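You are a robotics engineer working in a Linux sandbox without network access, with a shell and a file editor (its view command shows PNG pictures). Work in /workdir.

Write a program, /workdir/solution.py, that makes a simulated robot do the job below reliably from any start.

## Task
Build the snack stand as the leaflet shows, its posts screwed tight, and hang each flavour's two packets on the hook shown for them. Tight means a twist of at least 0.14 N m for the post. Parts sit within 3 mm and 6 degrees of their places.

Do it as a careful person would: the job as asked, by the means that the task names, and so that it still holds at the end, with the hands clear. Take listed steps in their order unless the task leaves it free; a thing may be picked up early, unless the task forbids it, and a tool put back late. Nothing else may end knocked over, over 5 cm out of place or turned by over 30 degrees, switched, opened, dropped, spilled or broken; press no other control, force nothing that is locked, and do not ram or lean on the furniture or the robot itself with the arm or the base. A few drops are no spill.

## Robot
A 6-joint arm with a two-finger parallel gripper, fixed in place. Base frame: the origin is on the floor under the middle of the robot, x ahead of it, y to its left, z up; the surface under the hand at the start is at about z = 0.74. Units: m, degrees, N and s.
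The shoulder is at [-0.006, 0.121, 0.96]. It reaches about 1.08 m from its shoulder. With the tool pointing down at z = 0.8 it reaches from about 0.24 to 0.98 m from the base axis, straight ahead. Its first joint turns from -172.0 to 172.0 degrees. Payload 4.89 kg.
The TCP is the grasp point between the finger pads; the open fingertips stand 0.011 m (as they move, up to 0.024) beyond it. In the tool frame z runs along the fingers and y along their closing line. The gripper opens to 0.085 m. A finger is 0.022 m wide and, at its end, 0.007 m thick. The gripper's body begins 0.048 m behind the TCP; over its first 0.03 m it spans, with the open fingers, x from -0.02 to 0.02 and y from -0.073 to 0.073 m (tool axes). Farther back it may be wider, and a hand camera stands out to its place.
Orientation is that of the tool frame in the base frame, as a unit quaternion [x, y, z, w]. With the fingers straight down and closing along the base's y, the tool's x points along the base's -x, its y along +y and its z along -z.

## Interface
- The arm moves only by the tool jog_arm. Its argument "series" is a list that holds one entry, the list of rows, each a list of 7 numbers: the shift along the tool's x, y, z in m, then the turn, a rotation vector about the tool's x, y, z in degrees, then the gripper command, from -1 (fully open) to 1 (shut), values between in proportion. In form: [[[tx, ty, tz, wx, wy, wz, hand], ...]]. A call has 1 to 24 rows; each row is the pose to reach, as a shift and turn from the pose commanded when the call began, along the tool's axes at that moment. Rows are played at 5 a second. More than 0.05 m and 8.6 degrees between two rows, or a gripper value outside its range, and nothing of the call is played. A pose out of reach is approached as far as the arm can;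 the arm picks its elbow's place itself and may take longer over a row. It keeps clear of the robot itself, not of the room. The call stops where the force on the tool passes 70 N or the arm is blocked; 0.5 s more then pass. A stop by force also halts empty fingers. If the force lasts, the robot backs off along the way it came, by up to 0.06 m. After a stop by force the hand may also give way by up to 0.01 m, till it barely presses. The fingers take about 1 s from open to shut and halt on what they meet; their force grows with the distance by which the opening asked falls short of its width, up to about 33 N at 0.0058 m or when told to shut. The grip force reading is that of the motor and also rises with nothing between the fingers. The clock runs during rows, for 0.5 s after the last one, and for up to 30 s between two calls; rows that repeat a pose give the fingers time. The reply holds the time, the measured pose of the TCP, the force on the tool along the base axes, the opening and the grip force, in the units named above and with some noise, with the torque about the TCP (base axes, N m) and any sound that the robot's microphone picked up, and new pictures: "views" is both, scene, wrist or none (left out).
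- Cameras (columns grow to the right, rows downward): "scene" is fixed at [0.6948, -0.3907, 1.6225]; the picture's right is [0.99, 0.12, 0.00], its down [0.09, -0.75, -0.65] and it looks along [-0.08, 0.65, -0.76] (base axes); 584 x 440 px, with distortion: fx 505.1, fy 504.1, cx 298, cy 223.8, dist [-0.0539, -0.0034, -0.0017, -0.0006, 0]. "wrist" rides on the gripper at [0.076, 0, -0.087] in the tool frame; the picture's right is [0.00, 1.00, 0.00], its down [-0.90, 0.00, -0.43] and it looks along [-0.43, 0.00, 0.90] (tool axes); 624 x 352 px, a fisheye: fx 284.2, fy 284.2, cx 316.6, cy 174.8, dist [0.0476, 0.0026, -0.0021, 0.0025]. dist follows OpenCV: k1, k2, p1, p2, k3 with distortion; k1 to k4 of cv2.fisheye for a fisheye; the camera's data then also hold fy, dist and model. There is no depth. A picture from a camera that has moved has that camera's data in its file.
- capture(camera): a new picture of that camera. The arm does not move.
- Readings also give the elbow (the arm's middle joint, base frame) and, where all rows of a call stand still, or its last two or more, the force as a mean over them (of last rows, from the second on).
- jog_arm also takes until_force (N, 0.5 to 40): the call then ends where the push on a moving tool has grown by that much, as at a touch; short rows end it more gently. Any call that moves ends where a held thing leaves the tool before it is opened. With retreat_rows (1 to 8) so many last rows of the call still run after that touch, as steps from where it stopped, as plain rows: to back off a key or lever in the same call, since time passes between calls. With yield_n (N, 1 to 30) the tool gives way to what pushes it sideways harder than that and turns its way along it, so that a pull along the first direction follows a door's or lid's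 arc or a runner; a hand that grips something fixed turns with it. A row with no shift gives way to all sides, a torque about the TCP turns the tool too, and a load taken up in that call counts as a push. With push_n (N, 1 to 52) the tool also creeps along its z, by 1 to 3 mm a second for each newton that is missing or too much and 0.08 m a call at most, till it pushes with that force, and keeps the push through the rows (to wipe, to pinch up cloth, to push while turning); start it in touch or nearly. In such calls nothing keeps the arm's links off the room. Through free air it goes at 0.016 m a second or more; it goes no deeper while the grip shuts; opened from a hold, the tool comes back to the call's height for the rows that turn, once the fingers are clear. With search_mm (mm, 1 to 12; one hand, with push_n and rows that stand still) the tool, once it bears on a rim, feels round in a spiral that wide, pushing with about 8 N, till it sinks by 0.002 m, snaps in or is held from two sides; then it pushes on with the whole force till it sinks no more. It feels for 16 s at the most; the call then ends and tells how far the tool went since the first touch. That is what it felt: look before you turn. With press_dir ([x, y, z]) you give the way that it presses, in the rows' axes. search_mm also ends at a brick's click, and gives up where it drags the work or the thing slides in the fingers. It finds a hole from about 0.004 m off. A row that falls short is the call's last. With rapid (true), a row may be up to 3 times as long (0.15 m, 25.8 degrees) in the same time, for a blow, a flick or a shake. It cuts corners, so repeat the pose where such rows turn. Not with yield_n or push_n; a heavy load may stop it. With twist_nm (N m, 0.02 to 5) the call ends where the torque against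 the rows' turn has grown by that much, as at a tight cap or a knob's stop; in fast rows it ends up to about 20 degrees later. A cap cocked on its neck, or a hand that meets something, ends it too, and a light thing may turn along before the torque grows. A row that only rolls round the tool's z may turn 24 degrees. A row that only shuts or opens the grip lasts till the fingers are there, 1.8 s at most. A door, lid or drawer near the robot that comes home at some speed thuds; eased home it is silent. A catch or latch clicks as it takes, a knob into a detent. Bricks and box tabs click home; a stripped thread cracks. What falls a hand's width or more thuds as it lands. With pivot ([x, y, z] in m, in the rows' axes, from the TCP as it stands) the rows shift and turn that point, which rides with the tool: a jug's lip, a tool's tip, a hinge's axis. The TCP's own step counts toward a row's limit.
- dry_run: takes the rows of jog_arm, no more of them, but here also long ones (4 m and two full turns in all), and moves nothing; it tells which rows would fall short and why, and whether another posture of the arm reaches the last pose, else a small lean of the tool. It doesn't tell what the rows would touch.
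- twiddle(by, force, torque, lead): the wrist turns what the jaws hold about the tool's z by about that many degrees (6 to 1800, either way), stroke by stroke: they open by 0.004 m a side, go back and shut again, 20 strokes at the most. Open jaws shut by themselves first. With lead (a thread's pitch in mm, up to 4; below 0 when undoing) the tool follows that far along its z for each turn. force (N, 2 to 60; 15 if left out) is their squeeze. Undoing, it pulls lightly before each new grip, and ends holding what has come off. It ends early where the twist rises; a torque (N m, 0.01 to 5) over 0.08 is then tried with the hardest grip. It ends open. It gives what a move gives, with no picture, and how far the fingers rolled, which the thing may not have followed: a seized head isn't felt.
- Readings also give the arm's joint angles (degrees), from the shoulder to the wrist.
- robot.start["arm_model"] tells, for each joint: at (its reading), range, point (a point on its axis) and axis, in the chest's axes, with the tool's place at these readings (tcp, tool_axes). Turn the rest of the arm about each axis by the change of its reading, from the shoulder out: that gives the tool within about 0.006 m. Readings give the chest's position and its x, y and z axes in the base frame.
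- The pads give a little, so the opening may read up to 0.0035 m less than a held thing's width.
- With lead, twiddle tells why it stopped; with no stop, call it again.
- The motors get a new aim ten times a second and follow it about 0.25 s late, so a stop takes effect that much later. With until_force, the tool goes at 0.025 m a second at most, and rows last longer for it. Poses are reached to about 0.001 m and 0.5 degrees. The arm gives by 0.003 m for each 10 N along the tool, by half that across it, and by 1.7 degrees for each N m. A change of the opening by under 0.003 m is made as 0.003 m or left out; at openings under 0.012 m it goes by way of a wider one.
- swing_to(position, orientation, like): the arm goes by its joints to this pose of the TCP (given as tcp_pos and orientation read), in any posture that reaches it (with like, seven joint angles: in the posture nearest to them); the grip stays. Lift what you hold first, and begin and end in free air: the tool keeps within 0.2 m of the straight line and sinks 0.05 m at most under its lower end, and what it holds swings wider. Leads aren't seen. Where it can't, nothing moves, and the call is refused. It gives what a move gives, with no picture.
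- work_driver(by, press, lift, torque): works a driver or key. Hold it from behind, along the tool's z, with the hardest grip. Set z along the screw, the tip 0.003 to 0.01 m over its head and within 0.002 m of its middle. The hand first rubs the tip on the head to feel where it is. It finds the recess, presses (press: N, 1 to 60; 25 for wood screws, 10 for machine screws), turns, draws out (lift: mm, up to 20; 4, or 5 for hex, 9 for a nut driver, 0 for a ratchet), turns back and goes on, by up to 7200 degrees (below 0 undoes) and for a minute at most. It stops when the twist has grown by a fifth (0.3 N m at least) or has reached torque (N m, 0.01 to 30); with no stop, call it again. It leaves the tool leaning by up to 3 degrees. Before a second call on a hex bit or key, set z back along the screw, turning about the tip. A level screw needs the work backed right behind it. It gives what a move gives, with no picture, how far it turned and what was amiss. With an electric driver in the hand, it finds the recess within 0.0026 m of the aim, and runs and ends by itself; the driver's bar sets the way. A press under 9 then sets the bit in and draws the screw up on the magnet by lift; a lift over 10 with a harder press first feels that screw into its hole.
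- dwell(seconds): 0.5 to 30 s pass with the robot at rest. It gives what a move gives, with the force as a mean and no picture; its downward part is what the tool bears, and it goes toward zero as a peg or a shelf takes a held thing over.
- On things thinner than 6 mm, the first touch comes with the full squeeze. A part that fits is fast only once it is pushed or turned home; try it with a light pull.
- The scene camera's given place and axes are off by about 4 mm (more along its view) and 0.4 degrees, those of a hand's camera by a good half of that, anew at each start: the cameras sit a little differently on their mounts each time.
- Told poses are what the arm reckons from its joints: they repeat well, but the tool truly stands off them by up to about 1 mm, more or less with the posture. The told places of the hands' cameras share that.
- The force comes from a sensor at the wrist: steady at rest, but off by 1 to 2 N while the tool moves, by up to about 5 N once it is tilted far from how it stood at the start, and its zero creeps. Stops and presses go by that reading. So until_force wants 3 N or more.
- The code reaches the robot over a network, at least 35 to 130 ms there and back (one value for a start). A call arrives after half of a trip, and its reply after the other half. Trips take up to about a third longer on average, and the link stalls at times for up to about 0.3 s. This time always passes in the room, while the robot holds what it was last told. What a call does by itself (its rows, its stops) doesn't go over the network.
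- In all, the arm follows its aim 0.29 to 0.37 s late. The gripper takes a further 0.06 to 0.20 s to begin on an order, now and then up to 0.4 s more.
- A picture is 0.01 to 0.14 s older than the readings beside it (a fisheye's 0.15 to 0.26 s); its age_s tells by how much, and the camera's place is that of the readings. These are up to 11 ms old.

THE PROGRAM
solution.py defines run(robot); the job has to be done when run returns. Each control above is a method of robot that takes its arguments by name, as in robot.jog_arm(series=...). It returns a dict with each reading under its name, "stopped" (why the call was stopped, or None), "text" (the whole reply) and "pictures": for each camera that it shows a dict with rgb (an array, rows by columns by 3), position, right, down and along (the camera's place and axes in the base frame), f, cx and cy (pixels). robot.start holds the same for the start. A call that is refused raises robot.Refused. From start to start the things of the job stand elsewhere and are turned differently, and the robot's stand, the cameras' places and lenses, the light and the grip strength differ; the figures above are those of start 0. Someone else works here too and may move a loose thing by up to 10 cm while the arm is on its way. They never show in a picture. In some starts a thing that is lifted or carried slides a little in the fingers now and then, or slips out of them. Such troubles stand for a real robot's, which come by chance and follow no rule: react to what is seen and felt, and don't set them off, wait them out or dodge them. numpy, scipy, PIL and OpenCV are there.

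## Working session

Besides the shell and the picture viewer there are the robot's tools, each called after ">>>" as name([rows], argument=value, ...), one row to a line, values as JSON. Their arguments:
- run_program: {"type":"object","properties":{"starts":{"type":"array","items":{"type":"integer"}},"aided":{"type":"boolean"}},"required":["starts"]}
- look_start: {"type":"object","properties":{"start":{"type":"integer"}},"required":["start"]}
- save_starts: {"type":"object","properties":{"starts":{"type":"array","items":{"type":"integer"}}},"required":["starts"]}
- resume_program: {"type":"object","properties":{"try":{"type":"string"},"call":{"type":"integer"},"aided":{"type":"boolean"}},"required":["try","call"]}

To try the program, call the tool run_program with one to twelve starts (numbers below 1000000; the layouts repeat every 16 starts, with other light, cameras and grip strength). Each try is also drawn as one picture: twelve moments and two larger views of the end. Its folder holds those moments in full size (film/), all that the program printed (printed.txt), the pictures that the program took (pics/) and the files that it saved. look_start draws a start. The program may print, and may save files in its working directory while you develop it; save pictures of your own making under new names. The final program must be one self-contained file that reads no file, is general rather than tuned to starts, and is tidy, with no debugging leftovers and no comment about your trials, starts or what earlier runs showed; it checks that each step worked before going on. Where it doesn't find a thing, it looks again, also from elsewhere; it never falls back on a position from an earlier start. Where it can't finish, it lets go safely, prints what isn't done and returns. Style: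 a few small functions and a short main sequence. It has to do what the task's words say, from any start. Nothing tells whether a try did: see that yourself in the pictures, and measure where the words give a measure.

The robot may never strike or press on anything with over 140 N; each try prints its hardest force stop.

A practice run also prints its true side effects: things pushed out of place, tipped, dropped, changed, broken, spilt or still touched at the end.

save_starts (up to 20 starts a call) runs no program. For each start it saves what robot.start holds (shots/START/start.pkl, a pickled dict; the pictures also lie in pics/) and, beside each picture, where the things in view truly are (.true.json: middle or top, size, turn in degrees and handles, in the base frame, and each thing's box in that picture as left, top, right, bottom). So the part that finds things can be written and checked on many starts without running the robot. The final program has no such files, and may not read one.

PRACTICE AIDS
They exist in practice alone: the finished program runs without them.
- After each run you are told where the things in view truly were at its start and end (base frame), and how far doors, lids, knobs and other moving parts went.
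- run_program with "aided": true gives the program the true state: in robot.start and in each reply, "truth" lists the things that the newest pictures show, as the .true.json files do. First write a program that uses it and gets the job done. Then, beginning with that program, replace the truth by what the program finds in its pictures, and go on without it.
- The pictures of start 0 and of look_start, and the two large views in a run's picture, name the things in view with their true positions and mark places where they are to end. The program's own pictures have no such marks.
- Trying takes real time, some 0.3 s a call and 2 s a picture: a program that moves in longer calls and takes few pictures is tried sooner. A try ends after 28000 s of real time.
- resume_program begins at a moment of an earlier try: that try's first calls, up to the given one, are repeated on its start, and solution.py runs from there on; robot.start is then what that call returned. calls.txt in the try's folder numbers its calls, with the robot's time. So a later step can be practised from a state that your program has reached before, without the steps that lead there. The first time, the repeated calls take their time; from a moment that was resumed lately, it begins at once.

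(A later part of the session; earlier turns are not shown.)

```bash
cd /workdir && wc -l src/*.py && awk 'length>120' src/*.py && cat build.sh
```

```text
   83 src/a_head.py
  138 src/b_shapes.py
  253 src/c_view.py
  213 src/d_search.py
  147 src/e_arm.py
  182 src/f_plan.py
  204 src/g_bench.py
  160 src/h_hand.py
  290 src/i_job.py
 1670 total
#!/bin/bash
# build.sh [dev]: concatenates src into solution.py; "dev" appends the logging shim
cd /workdir; cat src/*.py > solution.py
[ -n "$1" ] && cat dev/shim.py >> solution.py; [ -n "$2" ] && cat dev/$2.py >> solution.py
python3 -c "import ast;ast.parse(open('solution.py').read())" && wc -l solution.py
```

```bash
cd /workdir && cat src/a_head.py src/b_shapes.py src/c_view.py
```

```text
"""Builds the snack stand: posts, rail, hooks, two rounds of packets, head sign.

Every thing is a set of coloured convex parts. The same parts are used to find it
in the hand camera's pictures, to measure it in the fingers, and to keep clear of it.
Poses are 4 x 4 matrices in metres; shapes and offsets are written in millimetres.
"""
import contextlib
import itertools
from functools import cached_property, lru_cache

import cv2
import numpy as np
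from numpy.linalg import inv as inverse
from scipy.ndimage import map_coordinates
from scipy.spatial import ConvexHull
from scipy.spatial.transform import Rotation

cv2.setNumThreads(1)

MM = 0.001
TABLE = 0.74
UP = np.array([0.0, 0.0, 1.0])
FLAVOURS = ("blue", "black", "orange")  # aloo, pudina, ratlami: left to right on the leaflet
SEATS = (-79, 0, 79)


class Trouble(Exception):
    """A step did not work out."""


# ---------------------------------------------------------------- poses

def pose(position=(0, 0, 0), rotation=np.eye(3)):
    matrix = np.eye(4)
    matrix[:3, :3], matrix[:3, 3] = rotation, position
    return matrix


def shift(x=0, y=0, z=0):
    return pose(np.array([x, y, z]) * MM)


def turn(axis, degrees):
    c, s = np.cos(np.radians(degrees)), np.sin(np.radians(degrees))
    i, j = {"x": (1, 2), "y": (2, 0), "z": (0, 1)}[axis]
    matrix = np.eye(4)
    matrix[i, i], matrix[i, j], matrix[j, i], matrix[j, j] = c, -s, s, c
    return matrix


def twist(step):
    """The pose given by a shift in millimetres and a rotation vector in degrees."""
    return pose(np.array(step[:3]) * MM, cv2.Rodrigues(np.radians(np.array(step[3:], float)))[0])


def untwist(matrix):
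    return np.r_[matrix[:3, 3] / MM, Rotation.from_matrix(matrix[:3, :3]).as_rotvec(degrees=True)]


def carry(matrix, points):
    return points @ matrix[:3, :3].T + matrix[:3, 3]


def unit(vectors):
    return vectors / (np.linalg.norm(vectors, axis=-1, keepdims=True) + 1e-12)


def cross(a, b):
    return np.array([a[1] * b[2] - a[2] * b[1], a[2] * b[0] - a[0] * b[2], a[0] * b[1] - a[1] * b[0]])


def gap(a, b):
    """The distance between two poses in millimetres."""
    return np.linalg.norm(a[:3, 3] - b[:3, 3]) / MM


def bearing(vector):
    return np.degrees(np.arctan2(vector[1], vector[0]))


def angle(a, b):
    return np.degrees(np.arccos(np.clip(unit(a) @ unit(b), -1, 1)))


# ---------------------------------------------------------------- shapes

class Part:
    """A convex piece of one colour. Pieces without a colour only hide and block."""

    def __init__(self, colour, corners):
        self.colour = colour
        self.hull = ConvexHull(np.array(corners, float) * MM)
        self.corners = self.hull.points[self.hull.vertices]
        self.planes = np.unique(self.hull.equations.round(6), axis=0)
        self.centre = self.corners.mean(0)
        self.radius = np.linalg.norm(self.corners - self.centre, axis=1).max()

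    @cached_property
    def skin(self):
        """Points spread over the surface, the closer the smaller the piece is."""
        spacing, triangles = max(4 * MM, self.radius / 16), self.hull.points[self.hull.simplices]
        points = []
        for triangle in triangles:
            n = int(np.linalg.norm(triangle - np.roll(triangle, 1, 0), axis=1).max() / spacing) + 1
            points.append(np.array([(i, j, n - i - j) for i in range(n + 1) for j in range(n + 1 - i)]) @ triangle / n)
        points = np.concatenate([self.corners, *points])
        return points[np.unique((points / spacing).round(), axis=0, return_index=True)[1]]

    def outline(self, eye):
        """Both ends of the edges that bound the piece as seen from eye."""
        hull = self.hull
        facing = hull.equations[:, :3] @ eye + hull.equations[:, 3] > 0
        face, corner = np.nonzero(facing[:, None] & ~facing[hull.neighbors])
        return [hull.points[hull.simplices[face, (corner + k) % 3]] for k in (1, 2)]


def grid(*values):
    return list(itertools.product(*map(np.atleast_1d, values)))


def box(colour, xs, ys, zs):
    return Part(colour, grid(xs, ys, zs))


def rod(colour, start, end, diameter, end_diameter=None):
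    axis = unit(np.subtract(end, start))
    a = unit(np.cross(axis, np.eye(3)[np.argmin(abs(axis))]))
    phases = np.arange(16)[:, None] * np.pi / 8
    ring = 0.506 * (np.cos(phases) * a + np.sin(phases) * np.cross(axis, a))
    return Part(colour, np.r_[start + ring * diameter, end + ring * (end_diameter or diameter)])


def pouch(colour, *sections):
    """A stretch of a packet's body from (height, thickness) sections shaped like a lens."""
    return Part(colour, [(x, side * (1 + (thickness / 2 - 1) * (1 - (x / 29) ** 2)), z)
                         for z, thickness in sections for x in np.linspace(-29, 29, 7) for side in (-1, 1)])


def sheet(xs, heights):
    """Points on the leaflet, which leans back."""
    return [(x, height / 2 - 96, height * 0.866) for x in xs for height in heights]


def packet_parts(colour):
    return [box(colour, (-29, 29), (-1, 1), (78, 108)), pouch(colour, (78, 2), (66, 11), (54, 15)),
            pouch("white", (54, 15), (43, 17)), pouch(colour, (43, 17), (0, 17)),
            rod("not " + colour, (0, -0.1, HOLE), (0, 0.1, HOLE), 11.2)]


ENDS, HOLE = (-118, 118), 93  # where the posts stand, and how high a packet's hole is
BOARDS = ("hook board", "packet board")
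FIXTURES, FLAT = (*BOARDS, "leaflet"), (*BOARDS, "foot")
SHAPES = {
    "foot": [box("red", (-135, 135), (-62.5, 62.5), (4, 8))]
    + [rod("not red", (x, 37.5, 8), (x, 37.5, 23), 8) for x in ENDS],
    "post": [rod("pale", (0, 0, 0), (0, 0, 114), 16), rod("black", (0, 0, 114), (0, 0, 130), 25),
             rod("metal", (0, 0, 130), (0, 0, 159), 9), rod("metal", (0, 0, 159), (0, 0, 167), 9, 4)],
    "rail": [box("red", (-110, 110), (-3, 3), (0, 20))] + [rod("red", (x, 0, 0), (x, 0, 20), 19) for x in ENDS]
    + [box("red", (x + d - 2, x + d + 2), (-3, 3), (20, 24)) for x in SEATS for d in (-12.3, 12.3)],
    "hook": [box("metal", (-9, 9), (-2.5, 2.5), (2, 17)), box("metal", (-9, 9), (-6.5, 6.5), (-19, 2)),
             rod("wire", (0, -6, -11), (0, -70, -11), 4), rod("wire", (0, -70, -11), (0, -82, -7.5), 4)],
    "sign": [box("yellow", (-128, 128), (-2, 2), (20, 73))]
    + [rod("yellow", (x, 0, 0), (x, 0, 20), 17) for x in ENDS],
    "hook board": [box("wood", (-135, 135), (-125, 125), (0, 10)), box(None, (-105, 105), (-34, -28), (10, 40))],
    "packet board": [box("wood", (-125, 125), (-110, 110), (0, 10))]
    + [box(None, (-120, 120), (y - 18, y + 18), (10, 28)) for y in (-80, -5)],
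    "leaflet": [Part(None, [*sheet((-210, 210), (0, 306)), (-210, 97, 0), (210, 97, 0)]),
                Part("red", [*sheet((73, 196), (20, 76)), (135, -73, 42.5)])],
    **{colour: packet_parts(colour) for colour in FLAVOURS},
}


def fingertip(width):
    """How far the fingertips stand beyond the TCP at this opening."""
    return 24.5 - 57.15 + np.sqrt(57.15 ** 2 - (width / 2 - 5.3) ** 2)


@lru_cache(None)
def hand_parts(width):
    """Pads, fingers, links and palm in the tool's frame at an opening in whole millimetres."""
    half, tip = width / 2 + 0.15, fingertip(width)
    pad = [(-11, tip), (7, tip), (11, tip - 3.7), (11, tip - 37.5), (-11, tip - 37.5)]
    links = [(8, [(half + 7, tip - 6), (half + 13, tip - 8), (half + 14, tip - 40), (half + 7, tip - 40)]),
             (14, [(half + 2, tip - 39), (half + 31, tip - 41), (half + 31, tip - 54), (half + 2, tip - 54)]),
             (20, [(half + 1, tip - 44), (half + 13, tip - 40), (20, -95), (6, -95)]),
             (14, [(half + 20, tip - 48), (half + 31, tip - 48), (68, -95), (50, -100)])]
    return ([Part("black", [(x, side * y, z) for x, z in pad for y in (half, half + 6.5)]) for side in (-1, 1)]
            + [Part(None, [(x, side * y, z) for x in (-depth, depth) for y, z in outline])
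               for side in (-1, 1) for depth, outline in links]
            + [box(None, (-21, 21), (-40, 40), (-100, -57))])


class Thing:
    def __init__(self, kind, where, parts=None):
        self.kind, self.pose, self.parts = kind, where, parts or SHAPES[kind]
        self.share = 0  # of its outline, when it was found

    def point(self, x=0, y=0, z=0):
        return carry(self.pose, np.array([x, y, z]) * MM)

    def centre(self):
        corners = np.concatenate([part.corners for part in self.parts])
        return carry(self.pose, (corners.min(0) + corners.max(0)) / 2)

    def skin(self):
        return carry(self.pose, np.concatenate([part.skin for part in self.parts]))

    def set_on_table(self, within=3):
        """Lets a thing that is at about the table's height rest just on it."""
        height = self.skin()[:, 2].min() - TABLE
        if height < within * MM:
            self.pose = pose(-height * UP) @ self.pose

    def distances(self, points):
        """How far each point is outside the thing, in millimetres; a little less near corners."""
        local, least = carry(inverse(self.pose), points), np.full(len(points), 50 * MM)
        for part in self.parts:
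            near = np.nonzero(((local - part.centre) ** 2).sum(1) < (part.radius + 30 * MM) ** 2)[0]
            least[near] = np.minimum(least[near], (part.planes[:, :3] @ local[near].T + part.planes[:, 3:]).max(0))
        return least / MM


# ---------------------------------------------------------------- pictures

# Each colour as soft ranges (out, in, in, out) of hue, saturation, value and chroma, the table being grey.
# Relief is how far a pixel differs from its surroundings.
COLOURS = {
    "red": dict(hue=(-35, -25, 7, 12), saturation=(0.15, 0.3), chroma=(0.08, 0.16)),
    "orange": dict(hue=(5, 10, 20, 25), saturation=(0.15, 0.3), chroma=(0.08, 0.16)),
    "wood": dict(hue=(20, 25, 37, 42), saturation=(0.18, 0.28), chroma=(0.05, 0.1)),
    "yellow": dict(hue=(36, 42, 85, 95), saturation=(0.3, 0.45), chroma=(0.06, 0.12)),
    "blue": dict(hue=(214, 220, 250, 265), saturation=(0.17, 0.28), chroma=(0.06, 0.12)),
    "black": dict(value=(0.58, 0.38), chroma=(0.16, 0.1)),
    "white": dict(saturation=(0.25, 0.15), value=(0.4, 0.6)),
    "metal": dict(saturation=(0.3, 0.12), value=(0.25, 0.4)),
    "pale": dict(saturation=(0.5, 0.3), value=(0.15, 0.3)),
    "wire": dict(saturation=(0.35, 0.15), value=(0.2, 0.35), relief=(0.03, 0.1)),
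    "table": dict(saturation=(0.08, 0.04), value=(0.4, 0.55)),
}


class Lens:
    """What is learnt about the hand camera: its true seat and the table's colour in it."""

    def __init__(self):
        self.seat = np.eye(4)
        self.grey = np.full(3, 175.0)

    def balance(self, views):
        """Takes the commonest pale colour next to the colourful things for the table's."""
        samples = []
        for view in views:
            _, saturation, value = cv2.split(cv2.cvtColor(view.rgb, cv2.COLOR_RGB2HSV))
            near = cv2.dilate(((saturation > 110) & (value > 80)).astype(np.uint8), np.ones((41, 41)))
            samples.append(cv2.blur(view.rgb, (5, 5))[(near > 0) & (saturation < 70) & (value > 90)][::5])
        pale = np.concatenate(samples).astype(float)
        tint = pale[:, [0, 2]] / pale[:, [1]]
        counts, *bins = np.histogram2d(*tint.T, bins=60, range=[(0.7, 1.3)] * 2)
        peak = np.unravel_index(cv2.blur(counts, (3, 3)).argmax(), counts.shape)
        common = abs(tint - [edges[i] + 0.005 for edges, i in zip(bins, peak)]).max(1) < 0.025
        self.grey = np.percentile(pale[common], 65, axis=0)
        for view in views:
            view.maps.clear()


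class View:
    """One picture of the hand camera, with the hand's place."""

    def __init__(self, reply, lens):
        self.data = reply["pictures"]["wrist"]
        self.rgb, self.lens, self.maps = self.data["rgb"], lens, {}
        axes = np.array([self.data[name] for name in ("right", "down", "along")]).T
        self.told = pose(self.data["position"], Rotation.from_matrix(axes).as_matrix())
        self.hand = Thing("hand", tool_pose(reply), hand_parts(round(reply["gripper_width"] / MM)))

    @property
    def eye(self):
        return (self.told @ self.lens.seat)[:3, 3]

    def project(self, points):
        x, y, z = np.moveaxis(carry(inverse(self.told @ self.lens.seat), points), -1, 0)
        radius = np.hypot(x, y) + 1e-9
        a = np.minimum(np.arctan2(radius, z), 1.5)
        scale = a * np.polyval([*self.data["dist"][3::-1], 1], a * a) / radius
        return np.stack([self.data["f"] * x * scale + self.data["cx"],
                         self.data["fy"] * y * scale + self.data["cy"]], -1)

    def map(self, colour):
        """How well each pixel fits a colour, 0 to 255; "clear" is what the hand leaves open."""
        if colour.startswith("not "):
            return 255 - self.map(colour[4:])
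        if colour not in self.maps:
            self.maps[colour] = self.area_past([]) if colour == "clear" else self.colour_area(colour)
        return self.maps[colour]

    def colour_area(self, colour):
        balanced = cv2.GaussianBlur((self.rgb / self.lens.grey).astype(np.float32), (3, 3), 0.6)
        hue, saturation, value = cv2.split(cv2.cvtColor(balanced, cv2.COLOR_RGB2HSV))
        measures = dict(hue=(hue + 60) % 360 - 60, saturation=saturation, value=value, chroma=saturation * value)
        if "relief" in COLOURS[colour]:
            measures["relief"] = abs(balanced - cv2.medianBlur(self.rgb, 21) / self.lens.grey).max(2)
        fit = 255.0
        for name, bounds in COLOURS[colour].items():
            for out, within in (bounds[:2], bounds[:-3:-1])[:len(bounds) // 2]:
                fit = fit * np.clip((measures[name] - out) / (within - out), 0, 1)
        if "relief" in COLOURS[colour]:
            fit = cv2.morphologyEx(fit, cv2.MORPH_CLOSE, np.ones((3, 3)))
        return fit.astype(np.uint8)

    def area_past(self, screens):
        """The part of the picture that neither the hand nor these things cover."""
        area = np.zeros(self.rgb.shape[:2], np.uint8)
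        cv2.circle(area, (round(self.data["cx"]), round(self.data["cy"])), 305, 255, -1)
        for thing in (self.hand, *screens):
            for part in thing.parts:
                pixels = self.project(carry(thing.pose, part.corners if thing is self.hand else part.skin))
                cv2.fillConvexPoly(area, cv2.convexHull(pixels.round().astype(np.int32)), 0)
        return cv2.erode(area, np.ones((5, 5)), borderValue=0)


def tool_pose(reply):
    return pose(reply["tcp_pos"], Rotation.from_quat(reply["orientation"]).as_matrix())


def sample(image, pixels):
    pixels = pixels.astype(np.float32)
    return cv2.remap(image, pixels[..., 0], pixels[..., 1], cv2.INTER_LINEAR).astype(np.float32)


def first_hits(eye, rays, things):
    """How far each ray goes till it meets a part, and that part's colour."""
    distance, colour = np.full(len(rays), np.inf), np.full(len(rays), None)
    for thing in things:
        start, along = carry(inverse(thing.pose), eye), rays @ thing.pose[:3, :3]
        for part in thing.parts:
            offset = part.centre - start
            near = np.nonzero(offset @ offset - (along @ offset) ** 2 < part.radius ** 2)[0]
            if len(near):
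                slope = along[near] @ part.planes[:, :3].T + 1e-12
                reach = -(part.planes[:, :3] @ start + part.planes[:, 3]) / slope
                enter = np.where(slope < 0, reach, 0).max(1)
                hit = (enter < np.where(slope > 0, reach, np.inf).min(1)) & (enter < distance[near])
                distance[near[hit]] = enter[hit]
                colour[near[hit]] = "black" if thing.kind == "hand" else part.colour
    return distance, colour


# ---------------------------------------------------------------- measuring by outlines

class Outline:
    """The points of a thing's outline that a view should show against another colour."""

    def __init__(self, thing, view, others):
        self.thing, self.view = thing, view
        eye = carry(inverse(thing.pose), view.eye)
        points, outward, owners = [], [], []
        for part in (part for part in thing.parts if part.colour):
            a, b = part.outline(eye)
            spacing = max(0.014 * np.linalg.norm(part.centre - eye), part.radius / 20)
            ends = np.r_[0, np.cumsum(np.linalg.norm(b - a, axis=1))]
            steps = np.interp(np.arange(spacing / 2, ends[-1], spacing), ends, np.arange(len(ends)))
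            edge = steps.astype(int)
            spots = a[edge] + (b - a)[edge] * (steps % 1)[:, None]
            across = unit(np.cross((b - a)[edge], spots - eye))
            points.append(spots)
            outward.append(across * np.sign((across * (spots - part.centre)).sum(1))[:, None])
            owners += [part] * len(spots)
        points, colours = np.concatenate(points), np.array([part.colour for part in owners])
        distance = np.linalg.norm(points - eye, axis=1)
        outward = np.concatenate(outward) * distance[:, None] / view.data["f"]
        keep = sample(view.map("clear"), view.project(carry(thing.pose, points))[None])[0] > 250
        keep |= thing is view.hand
        scene = list(dict.fromkeys([thing, view.hand, *others]))
        for side in (-1, 2.5):
            depth, colour = first_hits(view.eye, unit(carry(thing.pose, points + side * outward) - view.eye), scene)
            keep &= depth > distance - np.where((side < 0) & (colour == colours), 25, 4) * MM
        keep &= np.array([own == f"not {behind}" if own.startswith("not ") else own != behind
                          for own, behind in zip(colours, colour)])
        self.points, self.outward, self.colours = points[keep], outward[keep], colours[keep]
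        self.owners = np.array([id(part) for part in owners])[keep]

    def pixels(self, offset=0):
        return self.view.project(carry(self.thing.pose, self.points + offset))

    def match(self, reach):
        """Looks across the outline, reach pixels each way, for the edge with the right colour inside."""
        pixels = self.pixels()
        self.normals = unit(self.pixels(self.outward) - pixels)
        offsets = np.arange(-reach - 2, reach + 2.1, 0.5)
        lines = pixels[:, None] + self.normals[:, None] * offsets[:, None]
        shades = sample(self.view.rgb, lines) / self.view.lens.grey
        contrast = np.linalg.norm(shades[:, 5:-3] - shades[:, 3:-5], axis=2)
        fits = np.zeros(lines.shape[:2])
        for colour in set(self.colours):
            fits[self.colours == colour] = sample(self.view.map(colour), lines[self.colours == colour]) / 255
        score = contrast * np.clip(fits[:, :-8] - 0.8 * fits[:, 8:], 0, 1)
        best = (score / (1 + (offsets[4:-4] / reach) ** 2)).argmax(1)
        rows = np.arange(len(best))
        around = np.clip(best[:, None] + np.arange(-3, 4), 0, contrast.shape[1] - 1)
        weights = contrast[rows[:, None], around]
        weights = np.clip(weights - 0.6 * weights.max(1, keepdims=True), 1e-9, None)
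        found = (offsets[4:-4][around] * weights).sum(1) / weights.sum(1)
        self.targets, self.valid = pixels + self.normals * found[:, None], score[rows, best] > 0.02

    def errors(self):
        return ((self.pixels() - self.targets) * self.normals).sum(1)[self.valid]


def adjust(outlines, place, spreads, reaches):
    """Finds the step for place(step) that lays the outlines on their edges; spreads bound each value."""
    spreads = np.array(spreads, float)
    step, free = np.zeros(len(spreads)), np.nonzero(spreads)[0]

    def errors(trial):
        place(trial)
        return np.concatenate([outline.errors() for outline in outlines])

    for reach in reaches:
        for outline in outlines:
            outline.match(reach)
        error = errors(step)
        slopes = np.array([errors(step + 0.1 * np.eye(len(step))[i]) - error for i in free]).T / 0.1
        prior, change = np.diag(4 / spreads[free] ** 2), np.zeros(len(free))
        for tolerance in np.geomspace(reach, reach / 4, 5):
            weighted = slopes.T / (1 + ((error + slopes @ change) / tolerance) ** 2) ** 2
            change = -np.linalg.solve(weighted @ slopes + prior, weighted @ error + prior @ step[free])
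        step[free] += change
        place(step)


def found_share(outlines):
    """How much of the outlines lies on edges; small parts count as much as large ones."""
    owners, counts = np.unique(np.concatenate([outline.owners for outline in outlines]), return_counts=True)
    hits = np.concatenate([outline.owners[outline.valid][abs(outline.errors()) < 1.2] for outline in outlines])
    return np.average((hits == owners[:, None]).sum(1) / counts, weights=np.minimum(counts, 15))


def outlines_of(things, views, scene):
    outlines = (Outline(thing, view, scene) for thing in things for view in views)
    return [outline for outline in outlines if len(outline.points) > 2]


def measure(group, views, scene, spreads, frame=None, reaches=(6, 4, 2, 2)):
    """Moves a rigid group of things onto its outline and tells what share of the outline was found.

    The spreads are the likely shifts (mm) and turns (degrees) along the frame's axes.
    The share is nan for a group that is out of sight.
    """
    frame = pose(group[0].centre()) if frame is None else frame
    relative = [inverse(frame) @ thing.pose for thing in group]
    outlines = outlines_of(group, views, scene + group)

    def place(step):
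        moved = frame @ twist(step)
        for thing, local in zip(group, relative):
            thing.pose = moved @ local

    if sum(len(outline.points) for outline in outlines) < 15:
        return np.nan
    adjust(outlines, place, spreads, reaches)
    return found_share(outlines)


def calibrate(lens, foot, views):
    """Finds the camera's true seat from the open fingers and from the foot, seen from many sides."""
    for reaches in ((12, 8, 5, 3), (3, 2, 2)):
        outlines = outlines_of([foot], views, []) + [Outline(view.hand, view, []) for view in views]
        seat, start = lens.seat, foot.pose

        def place(step):
            lens.seat = seat @ twist(step[:6])
            foot.pose = start @ shift(*step[6:8]) @ turn("z", step[8])

        adjust(outlines, place, (10, 10, 10, 2, 2, 2, 20, 20, 5), reaches)
```

```bash
cd /workdir && cat src/d_search.py src/e_arm.py
```

```text
# ---------------------------------------------------------------- searching

def around(half_x, half_y, z, count=4):
    xs, ys = np.linspace(-half_x, half_x, count + 2)[1:-1], np.linspace(-half_y, half_y, count + 2)[1:-1]
    return grid((-half_x, half_x), ys, z) + grid(xs, (-half_y, half_y), z)


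def packet_probes(colour):
    return [(colour, 3, grid((-24, -12, 12, 24), 0, (84, 102))), (colour, 2, grid((-23, 23), 0, (33, 66))),
            ("white", 1, grid((-20, -10, 0, 10, 20), 0, 48)),
            ("not " + colour, 3, grid((-37, 37), 0, (66, 102)) + grid((-20, 0, 20), 0, 118))]


# Spots on and beside each thing, as (colour, weight, points), that tell it from others.
PROBES = {
    "foot": [("red", 2, around(129, 57, 8)), ("not red", 2, around(142, 69, 8)),
             ("white", 1, grid(range(-50, 51, 10), -45, 8))],
    "post": [("black", 3, around(7, 7, 122, 2)), ("not black", 2, around(22, 22, 122, 2)),
             ("wire", 2, grid(0, 0, (50, 75, 100, 140, 150, 160)))],
    "rail": [("red", 1, grid(np.linspace(-123, 123, 12), 0, 12)),
             ("not red", 1, grid((-90, -30, 30, 90), (-16, 16), 12) + grid((-135, 135), 0, 12))],
    "hook": [("wire", 2, grid((-5, 5), 0, (0, -12, 12))), ("wire", 3, grid(0, range(-75, -10, 10), -11)),
             ("not wire", 3, grid((-18, 18), 0, (-8, 12)) + grid((-10, 10), (-70, -50, -30), -11)
              + grid(0, (-70, -50, -30), (-21, -1)) + [(0, 16, 0), (0, -94, -5)])],
    "sign": [("yellow", 1, grid(np.linspace(-123, 123, 8), 0, (26, 68)) + grid(ENDS, 0, 10)),
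             ("not yellow", 1, grid((-136, 136), 0, 68) + grid((-90, -30, 30, 90), 0, 86))],
    "hook board": [("wood", 1, around(129, 119, 10)), ("not wood", 1, around(142, 132, 10))],
    "packet board": [("wood", 1, around(119, 104, 10)), ("not wood", 1, around(132, 117, 10))],
    "leaflet": [("red", 2, sheet((-135, 0, 85, 135, 185), [25])), ("red", 1, sheet((-135, 0, 135), [112])),
                ("white", 2, sheet((-190, -80, -55, 55), (25, 112)))],
    **{colour: packet_probes(colour) for colour in FLAVOURS},
}

# How each thing usually stands or lies, above a point of the table.
RESTS = {
    **dict.fromkeys(FIXTURES + ("foot",), [shift()]),
    **dict.fromkeys(("post", "rail", "sign"), [shift(z=10)]),
    **dict.fromkeys(FLAVOURS, [shift(z=5), shift(0, -54, 12) @ turn("x", -90)]),
    "hook": [shift(z=40) @ turn("x", 2)],
}


class Chart:
    """Colours over a square of the table, level by level, as the views agree on them past the screens."""

    CELL = 3 * MM

    def __init__(self, views, centre, half, screens=()):
        self.views, self.levels, self.size = views, {}, int(2 * half / self.CELL)
        self.origin = np.array([centre[0] - half, centre[1] - half, TABLE])
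        self.areas = [view.area_past(screens) for view in views]

    def level(self, colour, height):
        if (colour, height) not in self.levels:
            steps = np.arange(0, self.size + 2, 3) * self.CELL
            points = self.origin + np.stack(np.broadcast_arrays(steps[:, None], steps, height * MM), -1)
            fine = np.stack(np.meshgrid(*[np.arange(self.size) / 3] * 2), -1)
            total, seen = 0.0, 0.3
            for view, area in zip(self.views, self.areas):
                pixels = sample(view.project(points).astype(np.float32), fine)
                clear = sample(area, pixels) / 255
                total, seen = total + clear * sample(view.map(colour), pixels), seen + clear
            self.levels[colour, height] = (total / seen).astype(np.uint8)
        return self.levels[colour, height]


def agreement(kind, means):
    """The score for the mean fit, 0 to 255, of each group of a thing's probes."""
    weights = [weight for _, weight, _ in PROBES[kind]]
    return np.prod([(0.05 + mean / 268) ** (weight / sum(weights)) for mean, weight in zip(means, weights)], axis=0)


def rested(chart, kind, rest):
    """Sets a resting thing on each cell of its colour, turned every way; gives the best scores and poses."""
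    groups = [(colour, carry(rest, np.array(points) * MM)) for colour, _, points in PROBES[kind]]
    anchor = groups[0][1][0] * (1, 1, 0)
    extent = max(np.linalg.norm((points - anchor)[:, :2], axis=1).max() for _, points in groups)
    border = int(extent / chart.CELL) + 2
    levels = [[np.pad(chart.level(colour, 2 * round(z / MM / 2)), border) for z in points[:, 2]]
              for colour, points in groups]
    spread = np.ones((25, 25) if kind == "foot" else (3, 3))  # something may lie on the foot
    coloured = cv2.dilate(levels[0][0], spread)[border:-border, border:-border] > 70
    cells, width = np.flatnonzero(np.pad(coloured, border)), chart.size + 2 * border
    best, yaws = np.zeros((2, len(cells)))
    for yaw in np.linspace(0, 360, int(extent * 900), endpoint=False):
        means, spin = [], turn("z", yaw)[:2, :3].T / chart.CELL
        for maps, (_, points) in zip(levels, groups):
            offsets = ((points - anchor) @ spin).round().astype(int) @ (width, 1)
            hits = sum(level.take(cells + offset).astype(np.uint16) for level, offset in zip(maps, offsets))
            means.append(hits / np.float32(len(maps)))
        score = agreement(kind, means)
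        yaws[score > best] = yaw
        best = np.maximum(best, score)
    places = chart.origin + np.c_[cells // width - border, cells % width - border, 0 * cells] * chart.CELL
    return [(best[i], pose(places[i]) @ turn("z", yaws[i]) @ pose(-anchor) @ rest)
            for i in np.argsort(-best)[:1500] if best[i] > 0.35]


def tumbled(chart, kind, throws=100000, kept=400, steps=24):
    """Throws a thing at random on the cells of its colour and betters the best throws; gives scores and poses."""
    random, heights = np.random.default_rng(0), range(0, 210, round(chart.CELL / MM))
    solids = [np.stack([chart.level(colour, z) for z in heights], -1) for colour, _, _ in PROBES[kind]]
    probes = [np.array(points) * MM / chart.CELL for _, _, points in PROBES[kind]]
    middle, cells = probes[0].mean(0), np.argwhere(solids[0] > 90)
    corners = ConvexHull(Thing(kind, pose()).skin() / chart.CELL - middle)
    corners = corners.points[np.unique((corners.points @ random.normal(size=(3, 40))).argmax(0))]
    if not len(cells):
        return []

    def scores(places, turns):
        turns = turns.as_matrix()
        spots = (np.moveaxis(places[:, :, None] + turns @ (points - middle).T, 1, 0) for points in probes)
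        means = [map_coordinates(*pair, order=1, mode="nearest").mean(1) for pair in zip(solids, spots)]
        lowest = (places[:, 2:] + turns[:, 2] @ corners.T).min(1) * chart.CELL / MM
        return agreement(kind, means) * np.interp(lowest, (-9, -2, 12, 36, 180), (0.3, 1, 1, 0.9, 0.7))

    odds = (solids[0][tuple(cells.T)] / 255) ** 4 / (1 + (cells[:, 2] / 15) ** 2)
    turns = Rotation.from_quat(random.normal(size=(throws, 4)))
    places = random.choice(cells, throws, p=odds / odds.sum()) - turns.apply(random.choice(probes[0] - middle, throws))
    best = np.argsort(-scores(places, turns))[:kept]
    for size in np.geomspace(2, 0.4, 12):
        jolts = random.normal(size=(kept * steps, 6)) * np.tile(np.linspace(0, size, steps), kept)[:, None]
        places = places[best.repeat(steps)] + jolts[:, :3]
        turns = Rotation.from_rotvec(jolts[:, 3:] / 8) * turns[best.repeat(steps)]
        score = scores(places, turns)
        best = score.reshape(kept, steps).argmax(1) + steps * np.arange(kept)
    return [(score[i], pose(chart.origin + (places[i] - turns[i].apply(middle)) * chart.CELL, turns[i].as_matrix()))
            for i in best]


def guesses(chart, kind, anyhow=False):
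    """The likeliest distinct poses of such a thing, at its usual rest or lying anyhow, best first."""
    found = tumbled(chart, kind) if anyhow else [match for rest in RESTS[kind] for match in rested(chart, kind, rest)]
    marks = np.concatenate([part.corners[:1] for part in SHAPES[kind]])
    taken = np.zeros((0, *marks.shape))
    for score, where in sorted(found, key=lambda match: -match[0]):
        spots = carry(where, marks)
        if len(taken) < 100 and (np.linalg.norm(taken - spots, axis=2).max(1) > 20 * MM).all():
            taken = np.r_[taken, [spots]]
            yield score, Thing(kind, where)


LEVEL, LOOSE = (10, 10, 0, 0, 0, 10), (6, 6, 6, 12, 12, 12)
SURE, LIKELY, GONE = 0.7, 0.45, 0.35  # shares of an outline


def overlaps(thing, others):
    skin, below = thing.skin(), () if thing.kind in FIXTURES else FLAT
    return any((other.distances(skin) < 2).mean() > 0.2 for other in others if other.kind not in below)


def fit(thing, views, scene, spreads):
    """Settles a guess on its outline and tells the share found."""
    measure([thing], views, scene, spreads)
    share = measure([thing], views, scene, spreads, reaches=(3, 2))
    if thing.kind not in FIXTURES + FLAT:
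        thing.set_on_table()
    return np.nan_to_num(share)


def best_of(trials, count, known):
    """Up to count things that are apart from the known ones and each other, out of (merit, thing) pairs."""
    found = []
    for _, thing in sorted(trials, key=lambda trial: -trial[0]):
        if len(found) < count and not overlaps(thing, known + found):
            found.append(thing)
    return found


def find(kind, count, chart, known):
    """Up to count things of a kind, at their usual rest, that are none of the known ones."""
    spreads = (10, 10, 5, 5, 5, 10) if kind in FLAVOURS else LEVEL if kind in FIXTURES + FLAT else (10, 10, 3, 1, 1, 10)
    found, fair = [], []
    fresh = ((score, thing) for score, thing in guesses(chart, kind) if not overlaps(thing, known + found)
             and (kind not in FIXTURES or angle(thing.pose[:3, 1], thing.point() * (1, 1, 0)) < 90))
    for score, thing in itertools.islice(fresh, 6 + 2 * count):
        share = thing.share = fit(thing, chart.views, known + found, spreads)
        if share > SURE and kind not in BOARDS and not overlaps(thing, known + found):
            found.append(thing)
        elif share > LIKELY:
            fair.append((share + score, thing))
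        if len(found) == count:
            break
    return found + best_of(fair, count - len(found), known + found)


# Slim things, whose roll about their length a chart hardly tells: that axis, a point on it, and their sides.
SLIM = {"hook": ("y", (0, -40, -11), 4), "rail": ("x", (0, 0, 10), 4), "post": ("z", (0, 0, 0), 1)}


def rolls(thing):
    """A slim thing with each of its sides turned up."""
    if thing.kind not in SLIM:
        return [thing]
    axis, point, sides = SLIM[thing.kind]
    poses = [thing.pose @ shift(*point) @ turn(axis, degrees) @ inverse(shift(*point)) for degrees in range(360)]
    first = np.argmax([where[2, 0 if axis == "z" else 2] for where in poses])
    return [Thing(thing.kind, poses[(first + 90 * side) % 360]) for side in range(sides)]


def find_anyhow(kind, count, chart, known):
    """Up to count things of a kind that may have fallen and are none of the known ones."""
    trials, scene = [], [thing for thing in known if thing.kind != "foot"]
    for anyhow in (False, True):
        fresh = (guess for guess in guesses(chart, kind, anyhow) if not overlaps(guess[1], known))
        for score, guess in itertools.islice(fresh, 2 + 2 * count + 4 * anyhow):
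            for thing in rolls(guess):
                thing.share = fit(thing, chart.views, scene, LOOSE)
                if thing.share > LIKELY:
                    trials.append((thing.share + score / 2, thing))
    return best_of(trials, count, known)


# ---------------------------------------------------------------- the arm

DOWN = turn("y", 180)
SHOULDER = np.array([0.06, 0.0, 0.96])
STRETCH, ROLL, STEEP = 0.812, 168, -0.45  # limits of the arm's length, the wrist's roll, the tool's upward part
UPPER_ARM, FOREARM, REARING = 0.425, 0.392, 112  # their lengths, and how far the upper arm may be raised backward
EYE, SIGHT = np.array([0.076, 0, -0.087]), np.array([-0.43, 0, 0.903])  # the camera's place and view on the tool
WIDE = 85  # the widest opening


class Posture:
    """How the arm stands for a pose of the tool."""

    def __init__(self, tool):
        outer = tool[:3, 3] - 0.2422 * tool[:3, 2]
        x, y, _ = outer - SHOULDER
        swing = np.arctan2(y, x) - np.arcsin(0.134 / max(np.hypot(x, y), 0.134))
        self.side = np.array([-np.sin(swing), np.cos(swing), 0])
        link = unit(cross(tool[:3, 2], self.side))
        self.wrist = np.array([outer, outer - 0.1 * link, outer - 0.1 * link - 0.134 * self.side])
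        self.stretch = np.linalg.norm(self.wrist[2] - SHOULDER)
        bend = np.arccos(min((UPPER_ARM ** 2 + self.stretch ** 2 - FOREARM ** 2) / (2 * UPPER_ARM * self.stretch), 1))
        rearing = np.degrees(bend + np.arcsin((self.wrist[2] - SHOULDER)[2] / self.stretch))
        self.roll = np.degrees(np.arctan2(link @ tool[:3, 1], -link @ tool[:3, 0]))
        self.strain = abs(self.roll) / 1000 + 4 * (1 + tool[2, 2]) ** 2
        self.possible = bool(0.25 < self.stretch < STRETCH and abs(self.roll) < ROLL and rearing < REARING
                             and abs(tool[:3, 2] @ self.side) < 0.87 and tool[2, 2] < STEEP)


def rolled(tool, roll):
    return tool @ turn("z", roll - Posture(tool).roll)


def lifted(tool, load, height):
    """The pose raised till the load's points are at that height, leaning outward where the arm is too short."""
    points = carry(tool, load)
    pivot, side = pose(points[points[:, 2].argmin()]), Posture(tool).side
    for lean in range(45):
        high = pivot @ twist([0, 0, 0, *(-lean * side)]) @ inverse(pivot) @ tool
        high[2, 3] += max(height - carry(high, load)[:, 2].min(), 0)
        if Posture(high).stretch < STRETCH:
            break
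    return high


def ascent(tool, load, height):
    """Poses straight up from this one till the load is at that height."""
    lowest = carry(tool, load)[:, 2].min()
    levels = np.linspace(lowest, height, max(int((height - lowest) / 0.04) + 2, 0))
    return [tool] + [lifted(tool, load, level) for level in levels[1:]]


def crossing(start, end):
    """Poses from one place to another that go round the base and keep the wrist's roll within its range."""
    ends = np.array([[*tool[:3, 3], *tool[:3, 2], Posture(tool).roll, np.hypot(*tool[:2, 3])] for tool in (start, end)])
    change = ends[1] - ends[0]
    turning = np.hypot(abs(change[6]) + abs(bearing(start[:3, 3]) - bearing(end[:3, 3])), angle(*ends[:, 3:6]))
    for values in np.linspace(*ends, int(max(np.linalg.norm(change[:3]) / 0.042, turning / 6)) + 2):
        values[:2] *= max(min(values[7], 0.55) / np.hypot(*values[:2]), 1)
        z = unit(values[3:6])
        y = unit(cross(z, (1, 0, 0)))
        yield rolled(pose(values[:3], np.c_[cross(y, z), y, z]), values[6])


TOUCHED, LOOSENED = "as much as was asked", "left the tool"  # words in the reasons for a stop


class Arm:
    """Moves the robot and keeps track of the pose and opening that it was told."""

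    def __init__(self, robot):
        self.robot, self.reply, self.opening = robot, robot.start, WIDE
        self.aim = self.tool
        self.carried = None  # the width of what is being carried

    @property
    def tool(self):
        return tool_pose(self.reply)

    @property
    def width(self):
        return self.reply["gripper_width"] / MM

    def grips(self, width):
        """Whether the fingers press on something that wide."""
        return max(width - 9, width / 2) < self.width < width + 2 and self.reply["gripper_force"] > 0.8

    def jog(self, poses, views="none", **guard):
        """One call; gives the reason if it ended early."""
        steps = [untwist(inverse(self.aim) @ tool) for tool in poses]
        rows = [[*map(float, step * (MM, MM, MM, 1, 1, 1)), 1 - 2 * self.opening / WIDE] for step in steps]
        try:
            self.reply = self.robot.jog_arm(series=[rows], views=views, **guard)
        except self.robot.Refused as refusal:
            raise Trouble(refusal) from refusal
        stopped = self.reply["stopped"] or ""
        self.aim = self.tool if stopped or "push_n" in guard else poses[-1]
        if self.carried and not self.grips(self.carried):
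            raise Trouble("the thing has slipped out of the fingers")
        return stopped

    def follow(self, poses, stride=45, **guard):
        """Goes through the poses in strides of so many millimetres; tells whether a touch ended it."""
        rows = []
        for start, end in zip([self.aim, *poses], poses):
            step = untwist(inverse(start) @ end)
            effort = max(np.linalg.norm(step[:3]) / stride, np.linalg.norm(step[3:]) / 6.5)
            rows += [start @ twist(step * share) for share in np.linspace(0, 1, int(effort + 1.999))[1:]]
        for first in range(0, len(rows), 22):
            stopped = self.jog(rows[first:first + 22], **guard)
            if TOUCHED in stopped:
                return True
            if LOOSENED in stopped:  # a soft thing that gives may read so too; jog checks the grip
                steps = [np.linalg.norm(untwist(inverse(self.aim) @ row)) for row in rows[first:first + 22]]
                return self.follow(rows[first + np.argmin(steps) + 1:], stride, **guard)
            if stopped:
                raise Trouble(stopped)
        return False

    def settle(self, tool):
        """Goes to a pose nearby and allows for what the readings show to be left."""
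        self.follow([tool], stride=15)
        self.jog([tool] * 2)
        self.aim = self.aim @ twist(untwist(inverse(self.aim) @ self.tool) * 0.7)

    def rub(self, sweep):
        """Slides to and fro by a vector while pressing lightly."""
        shares = np.interp(np.arange(1, 25), (0, 6, 18, 24), (0, 1, -1, 0))
        self.jog([pose(share * sweep) @ self.aim for share in shares], push_n=4, yield_n=4)

    def grip(self, opening):
        self.opening, self.carried = opening, None
        for _ in range(4):
            if not self.jog([self.aim] * 3):
                break

    def picture(self):
        self.jog([self.aim] * 2, views="wrist")
        return self.reply

    def tighten(self):
        """Screws down what is between the fingers; tells whether it came tight."""
        self.reply = self.robot.twiddle(by=1800, lead=1.25, torque=0.2, force=20)
        self.aim, self.opening = self.tool, round(self.width)
        return "rose to the torque" in self.reply["text"]
```

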